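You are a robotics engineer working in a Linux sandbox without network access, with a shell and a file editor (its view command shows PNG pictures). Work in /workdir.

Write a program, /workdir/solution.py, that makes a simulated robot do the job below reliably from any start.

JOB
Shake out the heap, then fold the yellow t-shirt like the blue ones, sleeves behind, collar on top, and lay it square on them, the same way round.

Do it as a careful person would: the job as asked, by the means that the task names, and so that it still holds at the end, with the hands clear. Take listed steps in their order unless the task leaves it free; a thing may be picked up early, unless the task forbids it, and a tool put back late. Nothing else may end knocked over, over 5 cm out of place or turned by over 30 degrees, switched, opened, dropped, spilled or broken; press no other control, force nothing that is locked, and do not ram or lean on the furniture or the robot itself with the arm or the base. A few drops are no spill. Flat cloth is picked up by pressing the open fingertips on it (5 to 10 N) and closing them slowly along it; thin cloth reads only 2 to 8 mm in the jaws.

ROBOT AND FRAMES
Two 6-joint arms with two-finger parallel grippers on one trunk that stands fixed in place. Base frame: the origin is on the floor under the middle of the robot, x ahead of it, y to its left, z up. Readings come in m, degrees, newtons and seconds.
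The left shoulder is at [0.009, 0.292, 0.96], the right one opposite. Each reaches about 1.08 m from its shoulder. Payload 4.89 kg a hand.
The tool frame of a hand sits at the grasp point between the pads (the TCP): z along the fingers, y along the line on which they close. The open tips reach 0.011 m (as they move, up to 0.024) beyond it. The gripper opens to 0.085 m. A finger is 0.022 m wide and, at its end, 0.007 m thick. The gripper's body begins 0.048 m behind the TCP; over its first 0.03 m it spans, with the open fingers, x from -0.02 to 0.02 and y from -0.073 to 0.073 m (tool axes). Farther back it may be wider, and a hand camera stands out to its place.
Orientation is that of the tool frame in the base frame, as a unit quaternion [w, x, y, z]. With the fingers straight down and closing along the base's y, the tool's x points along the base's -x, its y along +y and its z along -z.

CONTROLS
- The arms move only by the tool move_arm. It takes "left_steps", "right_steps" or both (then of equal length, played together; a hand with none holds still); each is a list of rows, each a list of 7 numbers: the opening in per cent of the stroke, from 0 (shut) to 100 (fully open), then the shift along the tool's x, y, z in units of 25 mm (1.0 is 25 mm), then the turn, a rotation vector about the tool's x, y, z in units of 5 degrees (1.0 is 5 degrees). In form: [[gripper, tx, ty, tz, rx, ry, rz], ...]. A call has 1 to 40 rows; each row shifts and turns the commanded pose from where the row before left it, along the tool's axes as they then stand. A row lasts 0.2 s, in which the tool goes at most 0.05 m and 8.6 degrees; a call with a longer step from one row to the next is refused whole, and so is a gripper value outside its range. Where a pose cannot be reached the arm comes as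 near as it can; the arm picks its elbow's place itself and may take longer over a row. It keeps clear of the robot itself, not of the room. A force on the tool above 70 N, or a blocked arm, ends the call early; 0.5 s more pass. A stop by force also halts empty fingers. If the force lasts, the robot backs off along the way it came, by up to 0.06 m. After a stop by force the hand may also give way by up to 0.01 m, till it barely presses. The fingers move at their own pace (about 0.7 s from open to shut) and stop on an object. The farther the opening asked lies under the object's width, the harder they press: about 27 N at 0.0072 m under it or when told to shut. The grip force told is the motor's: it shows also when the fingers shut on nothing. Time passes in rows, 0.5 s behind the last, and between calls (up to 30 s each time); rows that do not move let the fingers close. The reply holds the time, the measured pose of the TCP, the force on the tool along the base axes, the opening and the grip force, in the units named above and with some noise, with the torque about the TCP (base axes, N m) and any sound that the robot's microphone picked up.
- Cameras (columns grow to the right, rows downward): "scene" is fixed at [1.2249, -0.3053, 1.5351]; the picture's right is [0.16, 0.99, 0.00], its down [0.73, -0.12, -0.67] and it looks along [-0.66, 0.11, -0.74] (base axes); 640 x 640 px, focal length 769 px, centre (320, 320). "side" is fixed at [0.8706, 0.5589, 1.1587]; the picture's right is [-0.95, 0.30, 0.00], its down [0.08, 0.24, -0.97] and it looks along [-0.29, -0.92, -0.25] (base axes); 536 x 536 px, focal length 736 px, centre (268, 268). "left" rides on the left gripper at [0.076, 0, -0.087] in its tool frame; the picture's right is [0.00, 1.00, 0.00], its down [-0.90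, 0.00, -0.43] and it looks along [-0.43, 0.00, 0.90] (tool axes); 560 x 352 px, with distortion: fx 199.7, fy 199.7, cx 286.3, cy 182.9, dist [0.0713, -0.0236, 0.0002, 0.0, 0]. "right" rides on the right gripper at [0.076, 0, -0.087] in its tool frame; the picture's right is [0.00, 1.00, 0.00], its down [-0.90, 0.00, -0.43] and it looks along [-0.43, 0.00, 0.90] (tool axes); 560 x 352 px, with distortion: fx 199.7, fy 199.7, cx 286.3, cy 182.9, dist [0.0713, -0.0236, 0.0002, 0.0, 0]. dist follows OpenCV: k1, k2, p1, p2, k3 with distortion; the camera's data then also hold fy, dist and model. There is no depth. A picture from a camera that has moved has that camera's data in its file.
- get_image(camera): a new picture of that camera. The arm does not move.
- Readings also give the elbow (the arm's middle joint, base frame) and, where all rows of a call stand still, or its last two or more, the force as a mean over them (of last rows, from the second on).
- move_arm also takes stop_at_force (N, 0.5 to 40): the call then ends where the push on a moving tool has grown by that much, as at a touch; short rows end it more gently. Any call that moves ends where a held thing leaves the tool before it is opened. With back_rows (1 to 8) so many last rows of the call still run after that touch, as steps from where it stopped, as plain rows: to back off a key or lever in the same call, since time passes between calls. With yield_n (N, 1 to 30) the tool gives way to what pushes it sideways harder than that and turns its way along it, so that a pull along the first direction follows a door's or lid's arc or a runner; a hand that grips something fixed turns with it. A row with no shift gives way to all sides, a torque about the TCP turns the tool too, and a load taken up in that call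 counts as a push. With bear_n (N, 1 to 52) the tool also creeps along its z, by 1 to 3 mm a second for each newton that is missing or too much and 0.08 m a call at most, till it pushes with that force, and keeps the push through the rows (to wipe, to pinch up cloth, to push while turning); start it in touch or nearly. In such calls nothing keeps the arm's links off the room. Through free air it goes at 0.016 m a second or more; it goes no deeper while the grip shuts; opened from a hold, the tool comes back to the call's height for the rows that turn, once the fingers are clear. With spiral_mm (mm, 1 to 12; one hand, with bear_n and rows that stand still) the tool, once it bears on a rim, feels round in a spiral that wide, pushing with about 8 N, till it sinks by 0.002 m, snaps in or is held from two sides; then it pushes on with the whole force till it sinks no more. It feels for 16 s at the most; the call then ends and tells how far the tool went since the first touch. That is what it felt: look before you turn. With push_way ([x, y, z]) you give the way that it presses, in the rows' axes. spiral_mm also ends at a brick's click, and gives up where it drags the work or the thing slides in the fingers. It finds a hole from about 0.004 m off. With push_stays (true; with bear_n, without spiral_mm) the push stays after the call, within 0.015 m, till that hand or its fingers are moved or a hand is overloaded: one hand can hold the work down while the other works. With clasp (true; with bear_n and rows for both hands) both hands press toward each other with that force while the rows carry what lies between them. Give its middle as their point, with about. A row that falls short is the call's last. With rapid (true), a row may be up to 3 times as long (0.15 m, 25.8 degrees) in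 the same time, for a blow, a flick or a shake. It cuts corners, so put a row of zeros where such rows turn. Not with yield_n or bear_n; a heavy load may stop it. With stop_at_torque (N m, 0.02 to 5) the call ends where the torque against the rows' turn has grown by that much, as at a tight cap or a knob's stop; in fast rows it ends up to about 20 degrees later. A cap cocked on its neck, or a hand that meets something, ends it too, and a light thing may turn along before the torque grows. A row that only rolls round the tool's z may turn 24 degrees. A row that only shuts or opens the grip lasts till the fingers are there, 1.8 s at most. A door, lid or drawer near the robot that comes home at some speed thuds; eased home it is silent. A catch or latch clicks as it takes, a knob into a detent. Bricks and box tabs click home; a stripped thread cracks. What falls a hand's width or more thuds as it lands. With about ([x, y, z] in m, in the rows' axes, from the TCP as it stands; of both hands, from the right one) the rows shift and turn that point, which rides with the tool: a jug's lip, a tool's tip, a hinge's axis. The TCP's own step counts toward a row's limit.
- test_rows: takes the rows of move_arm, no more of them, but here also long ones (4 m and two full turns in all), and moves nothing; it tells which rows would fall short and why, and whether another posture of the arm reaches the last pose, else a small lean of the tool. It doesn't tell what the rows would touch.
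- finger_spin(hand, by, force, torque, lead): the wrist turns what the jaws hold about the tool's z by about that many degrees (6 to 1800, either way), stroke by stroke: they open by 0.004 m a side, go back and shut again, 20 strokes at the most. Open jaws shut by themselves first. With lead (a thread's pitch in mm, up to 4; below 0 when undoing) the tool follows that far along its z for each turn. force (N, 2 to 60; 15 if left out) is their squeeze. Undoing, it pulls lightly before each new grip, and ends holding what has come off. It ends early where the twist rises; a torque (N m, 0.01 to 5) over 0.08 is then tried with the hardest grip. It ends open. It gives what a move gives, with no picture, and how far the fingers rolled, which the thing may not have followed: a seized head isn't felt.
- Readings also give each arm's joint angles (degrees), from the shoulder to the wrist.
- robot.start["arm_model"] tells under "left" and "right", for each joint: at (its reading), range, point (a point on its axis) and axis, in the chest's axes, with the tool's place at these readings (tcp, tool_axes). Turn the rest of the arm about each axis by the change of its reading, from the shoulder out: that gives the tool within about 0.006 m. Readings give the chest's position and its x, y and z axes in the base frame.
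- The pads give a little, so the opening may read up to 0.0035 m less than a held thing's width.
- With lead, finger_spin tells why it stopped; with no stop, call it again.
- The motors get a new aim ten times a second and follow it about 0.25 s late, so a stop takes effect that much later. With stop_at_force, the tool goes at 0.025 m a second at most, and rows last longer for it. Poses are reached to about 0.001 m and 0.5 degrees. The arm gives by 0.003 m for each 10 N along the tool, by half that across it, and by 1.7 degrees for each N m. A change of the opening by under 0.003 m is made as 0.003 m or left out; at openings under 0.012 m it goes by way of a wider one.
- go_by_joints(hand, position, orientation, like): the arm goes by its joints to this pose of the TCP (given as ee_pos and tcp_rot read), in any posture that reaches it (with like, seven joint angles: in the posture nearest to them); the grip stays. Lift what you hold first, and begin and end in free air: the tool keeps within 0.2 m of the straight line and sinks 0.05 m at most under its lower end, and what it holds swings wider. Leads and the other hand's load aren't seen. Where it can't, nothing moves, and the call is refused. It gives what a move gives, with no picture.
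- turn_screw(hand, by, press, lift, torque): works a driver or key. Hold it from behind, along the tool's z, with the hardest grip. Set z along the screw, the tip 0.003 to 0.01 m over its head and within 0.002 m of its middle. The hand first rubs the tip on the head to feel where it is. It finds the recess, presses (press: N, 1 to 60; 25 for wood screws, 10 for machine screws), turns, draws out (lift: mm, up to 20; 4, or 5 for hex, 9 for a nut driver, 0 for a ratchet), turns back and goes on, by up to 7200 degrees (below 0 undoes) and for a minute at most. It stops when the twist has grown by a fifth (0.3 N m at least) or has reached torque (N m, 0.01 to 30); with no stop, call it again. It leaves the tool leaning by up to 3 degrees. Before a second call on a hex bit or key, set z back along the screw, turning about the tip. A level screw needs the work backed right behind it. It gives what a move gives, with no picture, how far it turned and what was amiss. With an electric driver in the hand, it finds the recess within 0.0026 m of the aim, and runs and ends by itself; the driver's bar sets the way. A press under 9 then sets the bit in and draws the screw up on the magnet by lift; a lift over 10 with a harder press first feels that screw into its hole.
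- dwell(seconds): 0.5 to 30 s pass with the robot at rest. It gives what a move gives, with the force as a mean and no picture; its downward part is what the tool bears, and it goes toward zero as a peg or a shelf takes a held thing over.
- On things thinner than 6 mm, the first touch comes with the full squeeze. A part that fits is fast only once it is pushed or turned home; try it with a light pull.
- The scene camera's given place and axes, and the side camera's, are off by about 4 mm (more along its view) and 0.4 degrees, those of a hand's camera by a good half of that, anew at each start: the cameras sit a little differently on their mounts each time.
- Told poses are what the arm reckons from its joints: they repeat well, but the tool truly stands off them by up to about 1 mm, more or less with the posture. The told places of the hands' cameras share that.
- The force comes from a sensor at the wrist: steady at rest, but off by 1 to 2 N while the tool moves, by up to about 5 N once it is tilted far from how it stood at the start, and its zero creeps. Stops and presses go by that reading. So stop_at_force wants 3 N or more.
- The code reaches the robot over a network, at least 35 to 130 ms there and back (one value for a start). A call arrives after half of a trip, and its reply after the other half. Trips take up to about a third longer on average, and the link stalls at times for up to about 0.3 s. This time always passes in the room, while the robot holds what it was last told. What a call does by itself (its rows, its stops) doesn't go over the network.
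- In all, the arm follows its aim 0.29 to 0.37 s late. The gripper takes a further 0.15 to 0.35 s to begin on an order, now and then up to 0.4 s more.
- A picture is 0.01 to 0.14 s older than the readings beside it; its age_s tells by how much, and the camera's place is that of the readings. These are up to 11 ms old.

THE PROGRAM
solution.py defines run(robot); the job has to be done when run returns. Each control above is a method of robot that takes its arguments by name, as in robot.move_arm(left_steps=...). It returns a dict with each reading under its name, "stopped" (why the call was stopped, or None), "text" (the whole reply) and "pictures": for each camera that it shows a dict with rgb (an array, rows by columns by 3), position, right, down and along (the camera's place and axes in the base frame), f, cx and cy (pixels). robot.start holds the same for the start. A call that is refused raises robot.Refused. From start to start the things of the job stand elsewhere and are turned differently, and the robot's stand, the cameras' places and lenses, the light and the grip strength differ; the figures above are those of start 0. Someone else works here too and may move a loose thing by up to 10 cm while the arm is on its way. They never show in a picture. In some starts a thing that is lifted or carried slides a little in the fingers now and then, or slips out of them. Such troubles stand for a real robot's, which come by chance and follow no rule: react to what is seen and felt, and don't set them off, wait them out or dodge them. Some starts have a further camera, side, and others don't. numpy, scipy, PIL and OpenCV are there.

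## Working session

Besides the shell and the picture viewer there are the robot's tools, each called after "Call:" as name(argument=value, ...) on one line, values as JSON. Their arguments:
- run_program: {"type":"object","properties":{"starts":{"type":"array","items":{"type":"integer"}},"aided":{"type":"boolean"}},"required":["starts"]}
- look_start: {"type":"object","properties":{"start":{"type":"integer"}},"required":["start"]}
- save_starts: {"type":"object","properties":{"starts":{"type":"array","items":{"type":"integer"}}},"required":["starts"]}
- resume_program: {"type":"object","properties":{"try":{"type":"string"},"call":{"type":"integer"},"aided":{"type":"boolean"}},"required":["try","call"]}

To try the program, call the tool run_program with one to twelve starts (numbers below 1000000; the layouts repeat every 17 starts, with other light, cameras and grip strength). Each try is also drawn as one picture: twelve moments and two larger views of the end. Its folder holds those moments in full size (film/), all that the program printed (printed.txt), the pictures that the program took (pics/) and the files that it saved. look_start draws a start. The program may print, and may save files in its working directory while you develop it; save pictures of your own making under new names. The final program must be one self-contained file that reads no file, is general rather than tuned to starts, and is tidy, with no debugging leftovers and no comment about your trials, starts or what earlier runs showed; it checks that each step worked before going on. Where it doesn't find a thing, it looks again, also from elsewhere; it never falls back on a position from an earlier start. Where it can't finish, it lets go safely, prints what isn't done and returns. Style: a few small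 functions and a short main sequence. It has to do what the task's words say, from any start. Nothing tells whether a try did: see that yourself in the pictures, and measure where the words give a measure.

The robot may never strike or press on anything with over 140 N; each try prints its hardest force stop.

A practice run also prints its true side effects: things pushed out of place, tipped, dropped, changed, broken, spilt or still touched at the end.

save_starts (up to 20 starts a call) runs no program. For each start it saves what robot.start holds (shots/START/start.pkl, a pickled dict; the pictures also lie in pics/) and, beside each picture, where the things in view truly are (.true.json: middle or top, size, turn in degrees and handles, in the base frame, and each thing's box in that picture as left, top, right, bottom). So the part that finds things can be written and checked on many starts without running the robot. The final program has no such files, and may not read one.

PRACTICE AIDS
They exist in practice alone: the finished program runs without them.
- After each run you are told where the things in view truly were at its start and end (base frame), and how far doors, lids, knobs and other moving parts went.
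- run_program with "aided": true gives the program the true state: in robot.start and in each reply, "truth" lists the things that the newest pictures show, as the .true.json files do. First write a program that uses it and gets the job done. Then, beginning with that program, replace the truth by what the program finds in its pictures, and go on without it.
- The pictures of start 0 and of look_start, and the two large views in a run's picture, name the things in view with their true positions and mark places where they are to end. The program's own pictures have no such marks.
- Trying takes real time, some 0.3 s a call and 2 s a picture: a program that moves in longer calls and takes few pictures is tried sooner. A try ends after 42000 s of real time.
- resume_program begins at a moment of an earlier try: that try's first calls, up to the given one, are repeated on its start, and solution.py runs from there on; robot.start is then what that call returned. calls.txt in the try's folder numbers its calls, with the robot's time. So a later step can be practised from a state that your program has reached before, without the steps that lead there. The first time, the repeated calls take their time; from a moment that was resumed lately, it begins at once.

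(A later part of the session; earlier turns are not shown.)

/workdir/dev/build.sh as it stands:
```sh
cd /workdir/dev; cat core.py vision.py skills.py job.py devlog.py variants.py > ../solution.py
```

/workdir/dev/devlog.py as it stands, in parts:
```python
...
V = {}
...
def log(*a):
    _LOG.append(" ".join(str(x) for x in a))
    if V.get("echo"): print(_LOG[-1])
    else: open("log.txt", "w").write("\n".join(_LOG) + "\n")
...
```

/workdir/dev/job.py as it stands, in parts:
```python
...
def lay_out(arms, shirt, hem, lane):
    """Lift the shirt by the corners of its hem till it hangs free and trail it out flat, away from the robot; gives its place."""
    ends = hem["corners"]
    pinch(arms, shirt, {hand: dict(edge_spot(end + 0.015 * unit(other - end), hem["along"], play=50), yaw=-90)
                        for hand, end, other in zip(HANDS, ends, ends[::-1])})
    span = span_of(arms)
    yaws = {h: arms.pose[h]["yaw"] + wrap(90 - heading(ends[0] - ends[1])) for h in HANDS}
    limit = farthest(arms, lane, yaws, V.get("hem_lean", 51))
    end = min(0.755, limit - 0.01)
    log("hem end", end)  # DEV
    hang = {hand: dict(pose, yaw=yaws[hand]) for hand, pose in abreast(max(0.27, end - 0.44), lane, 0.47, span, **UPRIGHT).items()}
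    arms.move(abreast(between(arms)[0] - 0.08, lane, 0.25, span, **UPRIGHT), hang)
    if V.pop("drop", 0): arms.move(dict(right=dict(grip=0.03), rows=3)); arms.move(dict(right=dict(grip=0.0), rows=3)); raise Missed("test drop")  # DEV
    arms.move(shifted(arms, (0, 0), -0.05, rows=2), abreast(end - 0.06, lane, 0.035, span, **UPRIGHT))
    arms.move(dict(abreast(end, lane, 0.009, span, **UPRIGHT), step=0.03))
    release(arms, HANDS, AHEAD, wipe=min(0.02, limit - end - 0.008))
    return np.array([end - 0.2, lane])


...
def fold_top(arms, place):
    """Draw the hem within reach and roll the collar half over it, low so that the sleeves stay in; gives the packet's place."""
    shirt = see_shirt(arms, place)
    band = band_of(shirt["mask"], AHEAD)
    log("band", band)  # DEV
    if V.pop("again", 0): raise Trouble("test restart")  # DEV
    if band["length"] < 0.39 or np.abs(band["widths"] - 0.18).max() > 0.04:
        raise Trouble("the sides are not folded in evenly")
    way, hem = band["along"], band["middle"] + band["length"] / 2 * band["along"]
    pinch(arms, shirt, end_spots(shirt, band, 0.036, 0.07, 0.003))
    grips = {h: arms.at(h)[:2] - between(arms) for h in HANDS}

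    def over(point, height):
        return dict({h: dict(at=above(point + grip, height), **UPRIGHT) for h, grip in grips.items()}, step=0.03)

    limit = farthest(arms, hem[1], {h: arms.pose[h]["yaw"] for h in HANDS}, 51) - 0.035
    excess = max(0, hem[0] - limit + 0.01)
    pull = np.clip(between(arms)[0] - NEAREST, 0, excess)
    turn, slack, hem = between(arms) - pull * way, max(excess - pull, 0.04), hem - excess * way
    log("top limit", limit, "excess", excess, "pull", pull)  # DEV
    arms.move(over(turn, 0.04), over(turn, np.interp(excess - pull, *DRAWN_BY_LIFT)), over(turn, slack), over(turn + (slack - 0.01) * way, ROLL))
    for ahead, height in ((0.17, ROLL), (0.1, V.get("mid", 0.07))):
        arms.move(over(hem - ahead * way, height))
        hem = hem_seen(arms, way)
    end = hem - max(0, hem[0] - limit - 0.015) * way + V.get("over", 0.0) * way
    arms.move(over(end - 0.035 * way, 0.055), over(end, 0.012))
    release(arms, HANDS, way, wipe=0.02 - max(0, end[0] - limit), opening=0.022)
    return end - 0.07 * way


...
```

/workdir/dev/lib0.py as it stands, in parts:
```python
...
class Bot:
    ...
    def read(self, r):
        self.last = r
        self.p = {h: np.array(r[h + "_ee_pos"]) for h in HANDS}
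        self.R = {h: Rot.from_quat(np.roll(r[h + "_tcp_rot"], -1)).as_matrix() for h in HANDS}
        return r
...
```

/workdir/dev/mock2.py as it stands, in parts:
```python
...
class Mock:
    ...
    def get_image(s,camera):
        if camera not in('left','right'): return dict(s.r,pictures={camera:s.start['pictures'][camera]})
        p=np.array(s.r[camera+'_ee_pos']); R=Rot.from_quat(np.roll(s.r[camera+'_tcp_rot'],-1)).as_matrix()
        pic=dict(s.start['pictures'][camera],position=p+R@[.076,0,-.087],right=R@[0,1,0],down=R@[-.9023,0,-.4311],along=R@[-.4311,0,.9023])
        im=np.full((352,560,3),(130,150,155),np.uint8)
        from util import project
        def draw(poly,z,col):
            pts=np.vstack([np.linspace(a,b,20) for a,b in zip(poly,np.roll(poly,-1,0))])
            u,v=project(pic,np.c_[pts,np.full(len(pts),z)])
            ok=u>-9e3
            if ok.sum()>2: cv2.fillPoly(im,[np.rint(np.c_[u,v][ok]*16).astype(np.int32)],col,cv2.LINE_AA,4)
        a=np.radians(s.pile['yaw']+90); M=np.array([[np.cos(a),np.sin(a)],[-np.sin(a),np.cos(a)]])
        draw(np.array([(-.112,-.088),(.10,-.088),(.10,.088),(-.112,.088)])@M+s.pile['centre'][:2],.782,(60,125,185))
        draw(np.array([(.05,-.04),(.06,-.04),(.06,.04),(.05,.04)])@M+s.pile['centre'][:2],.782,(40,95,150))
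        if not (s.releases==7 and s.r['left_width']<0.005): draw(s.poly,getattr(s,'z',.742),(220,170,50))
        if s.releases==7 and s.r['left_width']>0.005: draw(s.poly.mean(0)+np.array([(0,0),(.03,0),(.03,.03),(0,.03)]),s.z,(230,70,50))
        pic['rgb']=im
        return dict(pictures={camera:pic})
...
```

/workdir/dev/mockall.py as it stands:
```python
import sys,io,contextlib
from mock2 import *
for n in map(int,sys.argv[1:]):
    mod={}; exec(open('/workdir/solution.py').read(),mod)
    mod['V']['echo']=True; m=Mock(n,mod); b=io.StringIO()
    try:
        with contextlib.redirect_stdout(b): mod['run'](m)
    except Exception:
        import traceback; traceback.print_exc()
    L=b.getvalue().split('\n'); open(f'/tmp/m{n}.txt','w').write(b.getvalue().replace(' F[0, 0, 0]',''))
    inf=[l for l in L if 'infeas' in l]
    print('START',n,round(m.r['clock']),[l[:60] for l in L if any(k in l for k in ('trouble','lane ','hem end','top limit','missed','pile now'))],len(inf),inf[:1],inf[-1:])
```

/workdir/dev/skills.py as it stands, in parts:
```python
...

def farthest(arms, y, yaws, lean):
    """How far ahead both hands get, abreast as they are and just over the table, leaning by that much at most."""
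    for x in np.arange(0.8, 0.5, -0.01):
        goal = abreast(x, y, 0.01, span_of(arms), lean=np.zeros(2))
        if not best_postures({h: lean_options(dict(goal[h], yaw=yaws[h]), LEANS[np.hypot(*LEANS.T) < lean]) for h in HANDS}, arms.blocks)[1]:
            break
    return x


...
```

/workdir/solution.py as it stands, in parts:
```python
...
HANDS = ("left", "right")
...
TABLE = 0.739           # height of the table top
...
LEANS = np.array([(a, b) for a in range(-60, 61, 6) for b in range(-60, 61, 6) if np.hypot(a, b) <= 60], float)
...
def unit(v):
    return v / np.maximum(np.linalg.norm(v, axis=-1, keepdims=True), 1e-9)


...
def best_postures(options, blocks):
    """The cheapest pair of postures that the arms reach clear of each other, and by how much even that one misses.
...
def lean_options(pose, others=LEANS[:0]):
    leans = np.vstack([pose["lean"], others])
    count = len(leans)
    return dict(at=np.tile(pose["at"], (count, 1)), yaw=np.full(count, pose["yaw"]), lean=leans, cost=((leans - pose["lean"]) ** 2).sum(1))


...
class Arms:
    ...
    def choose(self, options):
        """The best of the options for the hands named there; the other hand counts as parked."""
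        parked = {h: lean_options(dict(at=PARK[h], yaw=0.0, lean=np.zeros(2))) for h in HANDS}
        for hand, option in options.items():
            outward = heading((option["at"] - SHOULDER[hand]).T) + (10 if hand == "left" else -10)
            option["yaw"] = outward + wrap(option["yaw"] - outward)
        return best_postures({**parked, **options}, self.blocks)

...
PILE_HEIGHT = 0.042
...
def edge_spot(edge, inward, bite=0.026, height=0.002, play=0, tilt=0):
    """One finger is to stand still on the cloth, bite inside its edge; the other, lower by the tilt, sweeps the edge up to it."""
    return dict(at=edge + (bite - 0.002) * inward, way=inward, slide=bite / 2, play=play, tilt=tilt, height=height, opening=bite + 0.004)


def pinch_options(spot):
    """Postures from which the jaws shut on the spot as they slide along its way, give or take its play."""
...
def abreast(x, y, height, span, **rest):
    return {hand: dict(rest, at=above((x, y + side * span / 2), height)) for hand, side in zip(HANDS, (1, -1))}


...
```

```bash
cd /workdir; cat > dev/reach3.py <<'E'
import numpy as np,sys
mod={}; exec(open('/workdir/solution.py').read(),mod); globals().update(mod); mod['V']['echo']=True
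class A(Arms):
    def __init__(s,blocks): s.blocks=blocks
def blocks(mid,along,top=0.016):
    return dict(pile=(np.array(mid),unit(np.array(along)),np.array([.216,.181])/2,TABLE+PILE_HEIGHT+top))
for name,b in (('16',blocks((.556,.261),(.926,.377))),('12',blocks((.514,.237),(.937,.348)))):
    a=A(b)
    for lane in (0.53,0.56,0.58,0.6):
        out=[]
        for x in np.arange(0.25,0.35,0.01):
            way=np.array([1.,0])
            spots={h:dict(edge_spot(np.array([x,lane+s*0.07]),way,0.036,0.003,40,6),yaw=y) for h,s,y in zip(HANDS,(1,-1),(-90,90))}
            p,miss=a.choose({h:pinch_options(s) for h,s in spots.items()})
            out.append(f"{x:.2f}:{1000*miss:.0f}")
        print(name,lane,' '.join(out))
for top in (0.016,0.008,0.0):
  for name,b in (('16',blocks((.556,.261),(.926,.377),top)),('12',blocks((.514,.237),(.937,.348),top))):
    for lane in (0.55,0.56,0.57,0.58,0.6):
        out=[]
        for yr in (-130,-110,-90,-70,-50,50,70,90,110):
          best=0
          for x in np.arange(0.8,0.5,-0.01):
            goal=abreast(x,lane,0.01,0.28,lean=np.zeros(2))
            if not best_postures({h: lean_options(dict(goal[h], yaw=y), LEANS[np.hypot(*LEANS.T) < 51]) for h,y in zip(HANDS,(-90,yr))}, b)[1]: best=x; break
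          out.append(f"{yr}:{best:.2f}")
        print(top,name,lane,' '.join(out))
E
python3 dev/reach3.py
```

```text
16 0.53 0.25:18 0.26:10 0.27:1 0.28:0 0.29:0 0.30:0 0.31:0 0.32:0 0.33:0 0.34:0
16 0.56 0.25:25 0.26:15 0.27:4 0.28:2 0.29:0 0.30:0 0.31:0 0.32:0 0.33:0 0.34:0
16 0.58 0.25:26 0.26:15 0.27:4 0.28:0 0.29:0 0.30:0 0.31:0 0.32:0 0.33:0 0.34:0
16 0.6 0.25:22 0.26:9 0.27:0 0.28:0 0.29:0 0.30:0 0.31:0 0.32:0 0.33:0 0.34:0
12 0.53 0.25:18 0.26:10 0.27:1 0.28:0 0.29:0 0.30:0 0.31:0 0.32:0 0.33:0 0.34:0
12 0.56 0.25:25 0.26:15 0.27:4 0.28:2 0.29:0 0.30:0 0.31:0 0.32:0 0.33:0 0.34:0
12 0.58 0.25:26 0.26:15 0.27:4 0.28:0 0.29:0 0.30:0 0.31:0 0.32:0 0.33:0 0.34:0
12 0.6 0.25:22 0.26:9 0.27:0 0.28:0 0.29:0 0.30:0 0.31:0 0.32:0 0.33:0 0.34:0
0.016 16 0.55 -130:0.00 -110:0.72 -90:0.72 -70:0.72 -50:0.72 50:0.61 70:0.62 90:0.72 110:0.72
0.016 16 0.56 -130:0.00 -110:0.71 -90:0.66 -70:0.64 -50:0.71 50:0.60 70:0.62 90:0.65 110:0.64
0.016 16 0.57 -130:0.00 -110:0.70 -90:0.66 -70:0.65 -50:0.63 50:0.60 70:0.62 90:0.64 110:0.65
0.016 16 0.58 -130:0.00 -110:0.68 -90:0.67 -70:0.65 -50:0.64 50:0.60 70:0.61 90:0.63 110:0.65
0.016 16 0.6 -130:0.00 -110:0.66 -90:0.66 -70:0.66 -50:0.65 50:0.61 70:0.58 90:0.59 110:0.63
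0.016 12 0.55 -130:0.00 -110:0.72 -90:0.72 -70:0.72 -50:0.72 50:0.72 70:0.72 90:0.72 110:0.72
0.016 12 0.56 -130:0.00 -110:0.71 -90:0.71 -70:0.71 -50:0.71 50:0.71 70:0.71 90:0.71 110:0.71
0.016 12 0.57 -130:0.00 -110:0.70 -90:0.70 -70:0.70 -50:0.70 50:0.62 70:0.70 90:0.70 110:0.70
0.016 12 0.58 -130:0.00 -110:0.68 -90:0.68 -70:0.68 -50:0.68 50:0.61 70:0.61 90:0.68 110:0.68
0.016 12 0.6 -130:0.00 -110:0.66 -90:0.66 -70:0.66 -50:0.66 50:0.61 70:0.58 90:0.66 110:0.66
0.008 16 0.55 -130:0.00 -110:0.73 -90:0.73 -70:0.73 -50:0.73 50:0.66 70:0.66 90:0.72 110:0.73
0.008 16 0.56 -130:0.00 -110:0.72 -90:0.72 -70:0.64 -50:0.72 50:0.65 70:0.66 90:0.66 110:0.64
0.008 16 0.57 -130:0.00 -110:0.71 -90:0.67 -70:0.65 -50:0.64 50:0.64 70:0.64 90:0.65 110:0.65
0.008 16 0.58 -130:0.00 -110:0.70 -90:0.67 -70:0.66 -50:0.64 50:0.62 70:0.63 90:0.64 110:0.66
0.008 16 0.6 -130:0.00 -110:0.67 -90:0.67 -70:0.66 -50:0.65 50:0.61 70:0.59 90:0.61 110:0.64
0.008 12 0.55 -130:0.00 -110:0.73 -90:0.73 -70:0.73 -50:0.73 50:0.73 70:0.73 90:0.73 110:0.73
0.008 12 0.56 -130:0.00 -110:0.72 -90:0.72 -70:0.72 -50:0.72 50:0.71 70:0.72 90:0.72 110:0.72
0.008 12 0.57 -130:0.00 -110:0.71 -90:0.71 -70:0.71 -50:0.71 50:0.64 70:0.71 90:0.71 110:0.71
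0.008 12 0.58 -130:0.00 -110:0.70 -90:0.70 -70:0.70 -50:0.70 50:0.62 70:0.70 90:0.70 110:0.70
0.008 12 0.6 -130:0.00 -110:0.67 -90:0.67 -70:0.67 -50:0.67 50:0.61 70:0.59 90:0.67 110:0.67
0.0 16 0.55 -130:0.00 -110:0.73 -90:0.73 -70:0.73 -50:0.73 50:0.68 70:0.68 90:0.73 110:0.73
0.0 16 0.56 -130:0.00 -110:0.72 -90:0.72 -70:0.72 -50:0.72 50:0.67 70:0.67 90:0.66 110:0.72
0.0 16 0.57 -130:0.00 -110:0.71 -90:0.71 -70:0.65 -50:0.71 50:0.65 70:0.65 90:0.67 110:0.65
0.0 16 0.58 -130:0.00 -110:0.70 -90:0.67 -70:0.66 -50:0.64 50:0.64 70:0.64 90:0.67 110:0.66
0.0 16 0.6 -130:0.00 -110:0.67 -90:0.67 -70:0.66 -50:0.65 50:0.61 70:0.61 90:0.63 110:0.66
0.0 12 0.55 -130:0.00 -110:0.73 -90:0.73 -70:0.73 -50:0.73 50:0.73 70:0.73 90:0.73 110:0.73
0.0 12 0.56 -130:0.00 -110:0.72 -90:0.72 -70:0.72 -50:0.72 50:0.72 70:0.72 90:0.72 110:0.72
0.0 12 0.57 -130:0.00 -110:0.71 -90:0.71 -70:0.71 -50:0.71 50:0.65 70:0.71 90:0.71 110:0.71
0.0 12 0.58 -130:0.00 -110:0.70 -90:0.70 -70:0.70 -50:0.70 50:0.64 70:0.70 90:0.70 110:0.70
0.0 12 0.6 -130:0.00 -110:0.67 -90:0.67 -70:0.67 -50:0.67 50:0.62 70:0.61 90:0.67 110:0.67
```

```bash
cd /workdir; python3 - <<'E'
import re
p='dev/job.py'; s=open(p).read()
s=s.replace('''    limit = farthest(arms, lane, yaws, V.get("hem_lean", 51))
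''','''    limits = {turn: min(0.79, farthest(arms, lane, dict(yaws, right=yaws["right"] + turn))) for turn in (0, -10, -20, 10)}
    turn = max(limits, key=lambda turn: limits[turn] - 0.0012 * abs(turn))
    limit, yaws["right"] = limits[turn], yaws["right"] + turn
''')
s=s.replace('''for h in HANDS}, 51) - 0.035''','''for h in HANDS}) - 0.035''')
s=s.replace('log("hem end", end)','log("hem end", end, turn)')
open(p,'w').write(s)
p='dev/skills.py'; s=open(p).read()
s=s.replace('''def farthest(arms, y, yaws, lean):
    """How far ahead both hands get, abreast as they are and just over the table, leaning by that much at most."""''','''def farthest(arms, y, yaws):
    """How far ahead both hands get, abreast as they are and just over the table."""''')
s=s.replace("np.hypot(*LEANS.T) < lean]","np.hypot(*LEANS.T) < 51]")
open(p,'w').write(s)
p='dev/mock2.py'; s=open(p).read()
s=s.replace("if s.releases==7 and s.r['left_width']>0.005: draw","if s.releases>=7 and s.r['left_width']>0.005: draw")
open(p,'w').write(s)
E
sh dev/build.sh; cd dev; python3 mockall.py 16 12 0 1 5 8 9 2 3 4 6 7 10 11 13 14 15 2>&1 | cut -c1-330
```

```text
START 16 166 ['hem end 0.7 -10', 'top limit 0.5849999999999999 excess 0.15188511762697277 pull', 'pile now (array([-0.001, -0.   ]), np.float64(0.217878341674'] 8 ["   infeasible 0.005 {'left': array([0.593, 0.707, 0.742]), 'right': array([0.593, 0.424, 0.746])}"] ["   infeasible 0.0002 {'left': array([0.703, 0.702, 0.748]), 'ri
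START 12 163 ['hem end 0.71 0', 'top limit 0.5949999999999999 excess 0.14788221086516906 pull', 'pile now (array([-0.001, -0.   ]), np.float64(0.019811630249'] 0 [] []
START 0 159 ['hem end 0.755 0', 'top limit 0.765 excess 0.03000001525878903 pull 0.0300000152', 'pile now (array([-0.001,  0.001]), np.float64(-0.03379058837'] 0 [] []
START 1 158 ['hem end 0.755 0', 'top limit 0.6749999999999999 excess 0.11400003290176396 pull', 'pile now (array([-0.001, -0.   ]), np.float64(-0.12100887298'] 0 [] []
START 5 159 ['hem end 0.755 0', 'top limit 0.6649999999999999 excess 0.12400003290176397 pull', 'pile now (array([-0.001, -0.   ]), np.float64(-0.00248908996'] 0 [] []
START 8 157 ['hem end 0.755 0', 'top limit 0.725 excess 0.06600000715255737 pull 0.0410000108', 'pile now (array([-0.001,  0.   ]), np.float64(0.025794982910'] 0 [] []
START 9 159 ['hem end 0.755 0', 'top limit 0.755 excess 0.03591531193912056 pull 0.0359153119', 'pile now (array([-0.001, -0.   ]), np.float64(-0.18418312072'] 4 ["   infeasible 0.0051 {'left': array([0.589, 0.503, 0.746]), 'right': array([0.589, 0.384, 0.747])}"] ["   infeasible 0.0051 {'left': array([0.589, 0.503, 0.746]), 'ri
START 2 157 ['hem end 0.755 0', 'top limit 0.765 excess 0.025884106960028956 pull 0.025884106', 'pile now (array([-0.001, -0.   ]), np.float64(-0.03707695007'] 2 ["   infeasible 0.0004 {'left': array([0.589, 0.493, 0.746]), 'right': array([0.589, 0.374, 0.747])}"] ["   infeasible 0.0004 {'left': array([0.589, 0.493, 0.746]), 'ri
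START 3 159 ['hem end 0.755 0', 'top limit 0.755 excess 0.035869719262131665 pull 0.035869719', 'pile now (array([-0.001, -0.   ]), np.float64(-0.05121612548'] 2 ["   infeasible 0.0004 {'left': array([0.589, 0.493, 0.746]), 'right': array([0.589, 0.374, 0.747])}"] ["   infeasible 0.0004 {'left': array([0.589, 0.493, 0.746]), 'ri
START 4 157 ['hem end 0.755 0', 'top limit 0.765 excess 0.02987404673248594 pull 0.0298740467', 'pile now (array([-0.001, -0.   ]), np.float64(-0.11156463623'] 0 [] []
START 6 157 ['hem end 0.755 0', 'top limit 0.745 excess 0.04600000715255736 pull 0.0429999999', 'pile now (array([-0.001, -0.   ]), np.float64(0.054211616516'] 4 ["   infeasible 0.0 {'left': array([0.76 , 0.498, 0.751]), 'right': array([0.76 , 0.366, 0.751])}"] ["   infeasible 0.0038 {'left': array([0.589, 0.497, 0.746]), 'right
START 7 159 ['hem end 0.755 0', 'top limit 0.765 excess 0.03000001525878903 pull 0.0300000152', 'pile now (array([-0.001,  0.   ]), np.float64(-0.09872436523'] 0 [] []
START 10 159 ['hem end 0.755 0', 'top limit 0.765 excess 0.03000001525878903 pull 0.0300000152', 'pile now (array([-0.001,  0.   ]), np.float64(-0.00624847412'] 0 [] []
START 11 156 ['hem end 0.755 0', 'top limit 0.765 excess 0.029874046342630793 pull 0.029874046', 'pile now (array([-0.001,  0.   ]), np.float64(-0.11677694320'] 0 [] []
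START 13 156 ['hem end 0.755 0', 'top limit 0.765 excess 0.03000001525878903 pull 0.0300000152', 'pile now (array([-0.002, -0.   ]), np.float64(-0.0), 0.21599'] 0 [] []
START 14 158 ['hem end 0.755 0', 'top limit 0.765 excess 0.025884090685908683 pull 0.025884090', 'pile now (array([-0.001,  0.   ]), np.float64(0.0), 0.216538'] 2 ["   infeasible 0.0004 {'left': array([0.589, 0.493, 0.746]), 'right': array([0.589, 0.374, 0.747])}"] ["   infeasible 0.0004 {'left': array([0.589, 0.493, 0.746]), 'r
START 15 160 ['hem end 0.755 0', 'top limit 0.765 excess 0.03000001525878903 pull 0.0300000152', 'pile now (array([-0.001, -0.   ]), np.float64(0.162115812301'] 3 ["   infeasible 0.0013 {'left': array([ 0.839, -0.127,  0.745]), 'right': array([ 0.869, -0.312,  0.743])}"] ["   infeasible 0.0013 {'left': array([ 0.839, -0.127,  0.
```

Call:
run_program(starts=[34,41,38,43,46,50,39,35,36,44,47,49], aided=true)

```text
start 34: the program ran to its end; ended at 25 s after 16 calls; force stops 1, the hardest at 70 N; side effects: none; picture: runs/017_start34/film.png
truly, at the start (base frame, m): small yellow t-shirt middle [0.868, -0.247, 0.772], its own corners (two of the hem, then the upper outer ends) [[0.79, -0.262, 0.741], [0.86, -0.244, 0.741], [0.93, -0.338, 0.741], [0.803, -0.178, 0.741]], the middle of its top edge [0.954, -0.258, 0.745], 21% lying open; folded blue t-shirt middle [0.585, -0.151, 0.771], turned -91.0 degrees; folded blue t-shirt middle [0.584, -0.16, 0.75], turned -93.0 degrees
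truly, at the end (base frame, m): small yellow t-shirt middle [0.868, -0.247, 0.772], its own corners (two of the hem, then the upper outer ends) [[0.79, -0.262, 0.741], [0.86, -0.244, 0.741], [0.93, -0.338, 0.741], [0.803, -0.178, 0.741]], the middle of its top edge [0.954, -0.258, 0.745], 21% lying open; folded blue t-shirt middle [0.585, -0.151, 0.771], turned -91.0 degrees; folded blue t-shirt middle [0.584, -0.16, 0.75], turned -93.0 degrees
A step failed: stopped in row 3 (right hand): the force on the tool passed its limit at 70 N (the readings are from after the stop); the commanded pose is now the measured one.

start 41: the program ran to its end; ended at 201 s after 118 calls; force stops 0; side effects: none; picture: runs/017_start41/film.png
truly, at the start (base frame, m): small yellow t-shirt middle [0.693, -0.268, 0.772], its own corners (two of the hem, then the upper outer ends) [[0.613, -0.267, 0.741], [0.686, -0.264, 0.741], [0.735, -0.37, 0.741], [0.644, -0.187, 0.741]], the middle of its top edge [0.775, -0.297, 0.745], 20% lying open; folded blue t-shirt middle [0.383, -0.181, 0.771], turned -112.0 degrees; folded blue t-shirt middle [0.377, -0.184, 0.75], turned -114.0 degrees
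truly, at the end (base frame, m): small yellow t-shirt middle [0.364, -0.174, 0.793], its own corners (two of the hem, then the upper outer ends) [[0.473, -0.167, 0.791], [0.432, -0.252, 0.798], [0.383, -0.18, 0.805], [0.358, -0.156, 0.791]], the middle of its top edge [0.468, -0.212, 0.786], 29% lying open; folded blue t-shirt middle [0.383, -0.181, 0.771], turned -112.0 degrees; folded blue t-shirt middle [0.377, -0.184, 0.75], turned -114.0 degrees; green napkin middle [0.685, 0.714, 0.761], its own corners [[0.648, 0.726, 0.741], [0.584, 0.653, 0.741], [0.755, 0.564, 0.741], [0.759, 0.808, 0.741]], 33% lying open
off [-0.008  0.001] size 0.22 0.201 fill 0.957
Done: the shirt lies folded on the pile, its edges within 1.2 cm and its size within 2.1 cm of the pile's.

start 38: the program ran to its end; ended at 233 s after 142 calls; force stops 0; side effects: none; picture: runs/017_start38/film.png
truly, at the start (base frame, m): small yellow t-shirt middle [0.762, -0.004, 0.772], its own corners (two of the hem, then the upper outer ends) [[0.683, 0.005, 0.741], [0.756, 0.0, 0.741], [0.793, -0.11, 0.741], [0.721, 0.081, 0.741]], the middle of its top edge [0.84, -0.042, 0.745], 20% lying open; folded blue t-shirt middle [0.469, -0.022, 0.771], turned -80.0 degrees; folded blue t-shirt middle [0.471, -0.024, 0.75], turned -83.0 degrees
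truly, at the end (base frame, m): small yellow t-shirt middle [0.456, -0.022, 0.794], its own corners (two of the hem, then the upper outer ends) [[0.54, 0.021, 0.793], [0.548, -0.046, 0.791], [0.459, -0.041, 0.798], [0.459, -0.009, 0.79]], the middle of its top edge [0.566, 0.01, 0.783], 29% lying open; folded blue t-shirt middle [0.469, -0.022, 0.771], turned -80.0 degrees; folded blue t-shirt middle [0.471, -0.024, 0.75], turned -83.0 degrees
off [-0.002  0.004] size 0.219 0.194 fill 0.97
Done: the shirt lies folded on the pile, its edges within 1.1 cm and its size within 1.3 cm of the pile's.

start 43: the program ran to its end; ended at 189 s after 120 calls; force stops 0; side effects: none; picture: runs/017_start43/film.png
truly, at the start (base frame, m): small yellow t-shirt middle [0.676, -0.035, 0.772], its own corners (two of the hem, then the upper outer ends) [[0.6, -0.057, 0.741], [0.668, -0.033, 0.741], [0.746, -0.121, 0.741], [0.606, 0.028, 0.741]], the middle of its top edge [0.763, -0.039, 0.745], 21% lying open; folded blue t-shirt middle [0.381, 0.062, 0.771], turned -66.0 degrees; folded blue t-shirt middle [0.383, 0.053, 0.75], turned -69.0 degrees
truly, at the end (base frame, m): small yellow t-shirt middle [0.383, 0.058, 0.793], its own corners (two of the hem, then the upper outer ends) [[0.468, 0.157, 0.798], [0.496, 0.063, 0.797], [0.386, 0.076, 0.802], [0.383, 0.071, 0.793]], the middle of its top edge [0.475, 0.098, 0.788], 30% lying open; folded blue t-shirt middle [0.381, 0.062, 0.771], turned -66.0 degrees; folded blue t-shirt middle [0.383, 0.053, 0.75], turned -69.0 degrees; green napkin middle [0.685, 0.914, 0.761], its own corners [[0.649, 0.925, 0.741], [0.584, 0.853, 0.741], [0.756, 0.764, 0.741], [0.759, 1.008, 0.741]],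 33% lying open
off [ 0.01 -0.  ] size 0.214 0.212 fill 0.927
Not done neatly: the shirt lies folded on the pile, its edges within 1.5 cm and its size within 2.9 cm of the pile's.

start 46: the program ran to its end; ended at 66 s after 35 calls; force stops 0; side effects: none; picture: runs/017_start46/film.png
truly, at the start (base frame, m): small yellow t-shirt middle [0.717, 0.096, 0.772], its own corners (two of the hem, then the upper outer ends) [[0.643, 0.066, 0.741], [0.709, 0.097, 0.741], [0.795, 0.018, 0.741], [0.64, 0.151, 0.741]], the middle of its top edge [0.804, 0.101, 0.745], 20% lying open; folded blue t-shirt middle [0.518, 0.242, 0.771], turned -70.0 degrees; folded blue t-shirt middle [0.521, 0.236, 0.75], turned -73.0 degrees
truly, at the end (base frame, m): small yellow t-shirt middle [0.605, 0.584, 0.756], its own corners (two of the hem, then the upper outer ends) [[0.605, 0.736, 0.758], [0.622, 0.438, 0.788], [0.605, 0.389, 0.741], [0.534, 0.765, 0.745]], the middle of its top edge [0.621, 0.585, 0.741], 30% lying open; folded blue t-shirt middle [0.518, 0.242, 0.771], turned -70.0 degrees; folded blue t-shirt middle [0.521, 0.236, 0.75], turned -73.0 degrees
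A step failed: an arm fell short of its goal.

start 50: the program ran to its end; ended at 77 s after 36 calls; force stops 0; side effects: none; picture: runs/017_start50/film.png
truly, at the start (base frame, m): small yellow t-shirt middle [0.824, 0.18, 0.772], its own corners (two of the hem, then the upper outer ends) [[0.748, 0.157, 0.741], [0.816, 0.182, 0.741], [0.894, 0.095, 0.741], [0.753, 0.242, 0.741]], the middle of its top edge [0.911, 0.176, 0.745], 21% lying open; folded blue t-shirt middle [0.56, 0.264, 0.771], turned -68.0 degrees; folded blue t-shirt middle [0.562, 0.257, 0.75], turned -71.0 degrees
truly, at the end (base frame, m): small yellow t-shirt middle [0.596, 0.58, 0.758], its own corners (two of the hem, then the upper outer ends) [[0.602, 0.731, 0.764], [0.62, 0.426, 0.783], [0.602, 0.402, 0.752], [0.582, 0.747, 0.747]], the middle of its top edge [0.628, 0.578, 0.741], 27% lying open; folded blue t-shirt middle [0.56, 0.264, 0.771], turned -68.0 degrees; folded blue t-shirt middle [0.562, 0.257, 0.75], turned -71.0 degrees
A step failed: an arm fell short of its goal.

start 39: the program ran to its end; ended at 199 s after 117 calls; force stops 0; side effects: none; picture: runs/017_start39/film.png
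truly, at the start (base frame, m): small yellow t-shirt middle [0.799, 0.076, 0.772], its own corners (two of the hem, then the upper outer ends) [[0.725, 0.048, 0.741], [0.792, 0.077, 0.741], [0.875, -0.004, 0.741], [0.724, 0.133, 0.741]], the middle of its top edge [0.886, 0.079, 0.745], 21% lying open; folded blue t-shirt middle [0.503, 0.166, 0.771], turned -59.0 degrees; folded blue t-shirt middle [0.505, 0.155, 0.75], turned -61.0 degrees
truly, at the end (base frame, m): small yellow t-shirt middle [0.502, 0.164, 0.794], its own corners (two of the hem, then the upper outer ends) [[0.563, 0.24, 0.796], [0.639, 0.169, 0.788], [0.511, 0.126, 0.794], [0.52, 0.17, 0.786]], the middle of its top edge [0.592, 0.201, 0.787], 29% lying open; folded blue t-shirt middle [0.503, 0.166, 0.771], turned -59.0 degrees; folded blue t-shirt middle [0.505, 0.155, 0.75], turned -61.0 degrees
off [ 0.007 -0.001] size 0.213 0.192 fill 0.953
Done: the shirt lies folded on the pile, its edges within 0.9 cm and its size within 1.6 cm of the pile's.

start 35: the program ran to its end; ended at 199 s after 122 calls; force stops 0; side effects: none; picture: runs/017_start35/film.png
truly, at the start (base frame, m): small yellow t-shirt middle [0.815, 0.093, 0.772], its own corners (two of the hem, then the upper outer ends) [[0.737, 0.081, 0.741], [0.808, 0.096, 0.741], [0.874, 0.0, 0.741], [0.753, 0.165, 0.741]], the middle of its top edge [0.901, 0.079, 0.745], 21% lying open; folded blue t-shirt middle [0.577, 0.184, 0.771], turned -88.0 degrees; folded blue t-shirt middle [0.576, 0.176, 0.75], turned -91.0 degrees
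truly, at the end (base frame, m): small yellow t-shirt middle [0.568, 0.185, 0.794], its own corners (two of the hem, then the upper outer ends) [[0.658, 0.23, 0.799], [0.663, 0.113, 0.794], [0.552, 0.107, 0.796], [0.582, 0.201, 0.797]], the middle of its top edge [0.68, 0.18, 0.783], 31% lying open; folded blue t-shirt middle [0.577, 0.184, 0.771], turned -88.0 degrees; folded blue t-shirt middle [0.576, 0.176, 0.75], turned -91.0 degrees
off [ 0.    -0.001] size 0.22 0.211 fill 0.952
Not done neatly: the shirt lies folded on the pile, its edges within 1.5 cm and its size within 2.7 cm of the pile's.

start 36: the program ran to its end; ended at 209 s after 126 calls; force stops 0; side effects: none; picture: runs/017_start36/film.png
truly, at the start (base frame, m): small yellow t-shirt middle [0.677, -0.077, 0.772], its own corners (two of the hem, then the upper outer ends) [[0.599, -0.091, 0.741], [0.67, -0.074, 0.741], [0.738, -0.168, 0.741], [0.613, -0.007, 0.741]], the middle of its top edge [0.763, -0.088, 0.745], 20% lying open; folded blue t-shirt middle [0.432, 0.054, 0.771], turned -69.0 degrees; folded blue t-shirt middle [0.435, 0.048, 0.75], turned -72.0 degrees
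truly, at the end (base frame, m): small yellow t-shirt middle [0.44, 0.054, 0.793], its own corners (two of the hem, then the upper outer ends) [[0.518, 0.12, 0.797], [0.551, 0.042, 0.792], [0.46, 0.069, 0.798], [0.477, 0.051, 0.794]], the middle of its top edge [0.538, 0.09, 0.788], 29% lying open; folded blue t-shirt middle [0.432, 0.054, 0.771], turned -69.0 degrees; folded blue t-shirt middle [0.435, 0.048, 0.75], turned -72.0 degrees; green napkin middle [0.685, 0.914, 0.761], its own corners [[0.649, 0.925, 0.741], [0.584, 0.853, 0.741], [0.756, 0.764, 0.741], [0.759, 1.008, 0.741]], 33% lying open
off [ 0.015 -0.002] size 0.223 0.204 fill 0.935
Done: the shirt lies folded on the pile, its edges within 1.9 cm and its size within 2.4 cm of the pile's.

start 44: the program ran to its end; ended at 203 s after 118 calls; force stops 0; side effects: none; picture: runs/017_start44/film.png
truly, at the start (base frame, m): small yellow t-shirt middle [0.816, -0.246, 0.772], its own corners (two of the hem, then the upper outer ends) [[0.738, -0.238, 0.741], [0.81, -0.242, 0.741], [0.849, -0.352, 0.741], [0.775, -0.162, 0.741]], the middle of its top edge [0.896, -0.282, 0.745], 21% lying open; folded blue t-shirt middle [0.478, -0.235, 0.771], turned -99.0 degrees; folded blue t-shirt middle [0.475, -0.248, 0.75], turned -101.0 degrees
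truly, at the end (base frame, m): small yellow t-shirt middle [0.474, -0.233, 0.793], its own corners (two of the hem, then the upper outer ends) [[0.58, -0.205, 0.792], [0.572, -0.308, 0.789], [0.475, -0.245, 0.793], [0.472, -0.208, 0.794]], the middle of its top edge [0.584, -0.249, 0.787], 29% lying open; folded blue t-shirt middle [0.478, -0.235, 0.771], turned -99.0 degrees; folded blue t-shirt middle [0.475, -0.248, 0.75], turned -101.0 degrees
off [ 0.006 -0.   ] size 0.213 0.199 fill 0.964
Done: the shirt lies folded on the pile, its edges within 0.9 cm and its size within 1.8 cm of the pile's.

start 47: the program ran to its end; ended at 213 s after 130 calls; force stops 0; side effects: none; picture: runs/017_start47/film.png
truly, at the start (base frame, m): small yellow t-shirt middle [0.762, 0.063, 0.772], its own corners (two of the hem, then the upper outer ends) [[0.683, 0.068, 0.741], [0.756, 0.067, 0.741], [0.799, -0.041, 0.741], [0.718, 0.146, 0.741]], the middle of its top edge [0.842, 0.029, 0.745], 20% lying open; folded blue t-shirt middle [0.444, -0.026, 0.771], turned -90.0 degrees; folded blue t-shirt middle [0.442, -0.035, 0.75], turned -92.0 degrees
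truly, at the end (base frame, m): small yellow t-shirt middle [0.431, -0.026, 0.794], its own corners (two of the hem, then the upper outer ends) [[0.516, -0.007, 0.796], [0.533, -0.071, 0.794], [0.456, -0.019, 0.79], [0.465, -0.038, 0.786]], the middle of its top edge [0.54, -0.021, 0.796], 29% lying open; folded blue t-shirt middle [0.444, -0.026, 0.771], turned -90.0 degrees; folded blue t-shirt middle [0.442, -0.035, 0.75], turned -92.0 degrees
off [-0.002  0.001] size 0.224 0.21 fill 0.904
Not done neatly: the shirt lies folded on the pile, its edges within 1.6 cm and its size within 3.0 cm of the pile's.

start 49: the program ran to its end; ended at 199 s after 130 calls; force stops 0; side effects: none; picture: runs/017_start49/film.png
truly, at the start (base frame, m): small yellow t-shirt middle [0.859, -0.207, 0.772], its own corners (two of the hem, then the upper outer ends) [[0.784, -0.182, 0.741], [0.854, -0.201, 0.741], [0.869, -0.317, 0.741], [0.837, -0.115, 0.741]], the middle of its top edge [0.929, -0.259, 0.745], 20% lying open; folded blue t-shirt middle [0.5, -0.195, 0.771], turned -88.0 degrees; folded blue t-shirt middle [0.5, -0.202, 0.75], turned -90.0 degrees
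truly, at the end (base frame, m): small yellow t-shirt middle [0.49, -0.194, 0.795], its own corners (two of the hem, then the upper outer ends) [[0.604, -0.152, 0.798], [0.61, -0.244, 0.793], [0.481, -0.19, 0.812], [0.478, -0.176, 0.801]], the middle of its top edge [0.589, -0.176, 0.8], 29% lying open; folded blue t-shirt middle [0.5, -0.195, 0.771], turned -88.0 degrees; folded blue t-shirt middle [0.5, -0.202, 0.75], turned -90.0 degrees
off [0.003 0.002] size 0.219 0.199 fill 0.954
Done: the shirt lies folded on the pile, its edges within 1.1 cm and its size within 1.7 cm of the pile's.
```

```bash
cd /workdir; cut -c1-330 runs/017_start34/log.txt | grep -v truth; echo; tail -14 runs/017_start46/log.txt | grep -v truth| cut -c1-420;  echo; tail -14 runs/017_start50/log.txt | grep -v truth| cut -c1-420
```

```text
layout 0 {} [0.868, -0.247, 0.585, -0.151] [0.868, -0.247, 0.585, -0.151]
[    6s    2.4]  8r l:[0.622, 0.243, 1.221] y0 l[-3, -31] w85.3 F[1.1, -2.4, -0.6] r:[0.622, -0.131, 1.206] y-0 l[-2, 10] w85.3 F[-0.2, -0.6, 0.1] 
[   22s    6.4] 13r l:[0.45, 0.8, 1.101] y0 l[0, 0] w85.3 F[0.1, -0.8, -0.3] r:[0.628, -0.144, 1.042] y0 l[-4, 0] w85.3 F[-0.3, -0.1, 0.5] 
pile [ 0.581 -0.151] [ 1.    -0.009] 0.21220334959030152 0.1781074960231781
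[   34s    9.8] 12r l:[0.451, 0.8, 1.1] y0 l[0, 0] w85.3 F[0.5, -0.3, -0.5] r:[0.838, -0.315, 1.18] y-90 l[5, 7] w85.3 F[0.1, 0.0, -0.5] 
area 0.030924 hem False
[   53s   16.1] 22r l:[0.851, -0.107, 0.949] y60 l[10, -27] w85.3 F[0.4, -1.7, -0.1] r:[0.914, -0.351, 0.965] y0 l[-2, 24] w85.3 F[-0.3, -0.6, 0.7] 
corners ({'at': array([ 0.783, -0.16 ]), 'inward': array([ 0.671, -0.741]), 'likeness': np.float64(0.7703871893263006)}, {'at': array([ 0.931, -0.354]), 'inward': array([-0.098,  0.995]), 'likeness': np.float64(0.9290130170320486)})
[   71s   21.3] 15r l:[0.803, -0.192, 0.883] y-48 l[12, -6] w34.3 F[-0.1, -0.2, 0.2] r:[0.934, -0.325, 0.882] y-74 l[0, 0] w34.3 F[-0.2, -0.1, 0.2] 
   changed 0.0 seen 1.0
   changed 0.0 seen 0.9852360952017309
[   81s   22.9]  5r l:[0.801, -0.193, 0.866] y-48 l[11, -6] w34.3 F[-0.6, -1.2, 1.6] r:[0.934, -0.324, 0.861] y-74 l[0, 0] w34.3 F[-0.6, 0.6, 2.5] stopped in row 3 (right hand): the force on the tool passed its limit at 70 N (the readings are from after the stop); the commanded pose is now the measured one
trouble stopped in row 3 (right hand): the force on the tool passed its limit at 70 N (the readings are from after the stop); the commanded pose is now the measured one
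[   85s   24.3]  3r l:[0.803, -0.192, 0.86] y-48 l[11, -6] w34.3 F[-0.2, -0.3, -0.1] r:[0.934, -0.325, 0.859] y-74 l[0, 0] w34.3 F[-2.2, 0.2, 0.0] 

   changed 0.0 seen 0.945859872611465
   changed 0.0 seen 0.6137005649717514
[  927s   50.8]  4r l:[0.602, 0.729, 0.742] y-90 l[0, 0] w30.4 F[0.1, -0.4, 4.9] r:[0.617, 0.447, 0.747] y-100 l[5, 30] w30.0 F[-1.0, -1.1, 2.9] 
[  993s   52.8]  6r l:[0.591, 0.729, 0.743] y-90 l[0, 0] w2.7 F[2.2, -0.4, 6.1] r:[0.606, 0.451, 0.748] y-100 l[5, 30] w2.3 F[1.0, -1.8, 5.7] 
hem end 0.71 0
[ 1067s   55.2]  7r l:[0.486, 0.692, 1.014] y-90 l[0, 0] w2.7 F[0.9, 0.0, -0.6] r:[0.485, 0.413, 1.013] y-100 l[4, 19] w2.3 F[-0.5, -0.3, -1.4] 
[ 1118s   57.3]  7r l:[0.289, 0.693, 1.189] y-93 l[0, 0] w2.7 F[0.5, -0.1, 0.1] r:[0.268, 0.413, 1.206] y-103 l[-12, 24] w2.3 F[-1.2, -0.4, -2.0]  left hand out of reach, approached as far as the arm can: row 7 (row 7: the arm would meet the other arm; short by 0.027 m and 0.0 degrees)
trouble an arm fell short of its goal
[ 1178s   60.1] 10r l:[0.601, 0.728, 1.146] y-90 l[0, 0] w2.7 F[0.5, 0.0, 0.1] r:[0.615, 0.447, 1.161] y-100 l[17, 52] w2.3 F[-2.1, -2.2, -1.4] 
[ 1260s   62.8]  9r l:[0.602, 0.728, 0.755] y-90 l[0, 0] w2.7 F[0.3, -0.2, 1.6] r:[0.615, 0.448, 0.756] y-100 l[5, 30] w2.3 F[-1.3, -1.2, 2.5] 
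[ 1362s   65.6]  7r l:[0.602, 0.728, 0.815] y-90 l[0, 0] w39.8 F[0.3, 0.2, 0.1] r:[0.616, 0.447, 0.813] y-100 l[5, 30] w40.6 F[-0.6, -1.2, -1.4] 

   infeasible 0.0026 {'left': array([0.586, 0.713, 0.742]), 'right': array([0.576, 0.442, 0.747])}
   infeasible 0.0003 {'left': array([0.592, 0.713, 0.742]), 'right': array([0.583, 0.443, 0.747])}
   infeasible 0.0016 {'left': array([0.589, 0.713, 0.742]), 'right': array([0.58 , 0.443, 0.747])}
   infeasible 0.0026 {'left': array([0.586, 0.713, 0.742]), 'right': array([0.576, 0.442, 0.747])}
[ 1144s   59.6]  6r l:[0.586, 0.715, 0.742] y-90 l[0, 0] w2.7 F[-0.3, -0.3, 7.4] r:[0.577, 0.444, 0.748] y-80 l[-6, 34] w2.7 F[0.8, 0.3, 6.0] 
hem end 0.6599999999999999 -10
[ 1224s   62.4]  7r l:[0.468, 0.695, 1.02] y-90 l[0, 2] w2.4 F[0.1, -0.2, -0.6] r:[0.467, 0.425, 1.019] y-81 l[4, 19] w2.7 F[-0.3, 0.4, -0.1] 
[ 1271s   64.4]  6r l:[0.269, 0.696, 1.208] y-88 l[0, 12] w2.4 F[0.3, -0.4, -0.9] r:[0.269, 0.425, 1.208] y-88 l[-6, 24] w2.7 F[-1.1, 0.8, 0.5] 
[ 1294s   65.4]  7r l:[0.269, 0.696, 1.199] y-89 l[-1, 11] w2.4 F[-0.2, 0.2, -0.5] r:[0.269, 0.425, 1.201] y-88 l[-8, 24] w2.7 F[-1.0, 0.8, 1.1]  left hand out of reach, approached as far as the arm can: row 1 (row 1: the arm would meet the other arm; short by 0.016 m and 3.0 degrees) right hand out of reach, approached as far as the arm can: row 1 (row 1: the arm would meet the other arm; short by 0.018 m and 4.0 de
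trouble an arm fell short of its goal
[ 1381s   69.2] 10r l:[0.598, 0.714, 1.156] y-90 l[0, 0] w2.4 F[-0.1, 0.9, -0.1] r:[0.589, 0.443, 1.155] y-80 l[5, 52] w2.7 F[-1.5, 0.3, 1.1] 
[ 1513s   72.7]  9r l:[0.6, 0.714, 0.755] y-90 l[0, 0] w2.4 F[-0.4, -0.5, 1.1] r:[0.588, 0.442, 0.757] y-80 l[-6, 34] w2.7 F[-1.2, 1.2, 7.9] 
[ 1693s   76.9]  7r l:[0.6, 0.714, 0.814] y-90 l[0, 0] w40.5 F[0.2, -0.6, -0.6] r:[0.587, 0.442, 0.814] y-80 l[-6, 34] w39.7 F[-0.8, 0.4, 0.5] 
```

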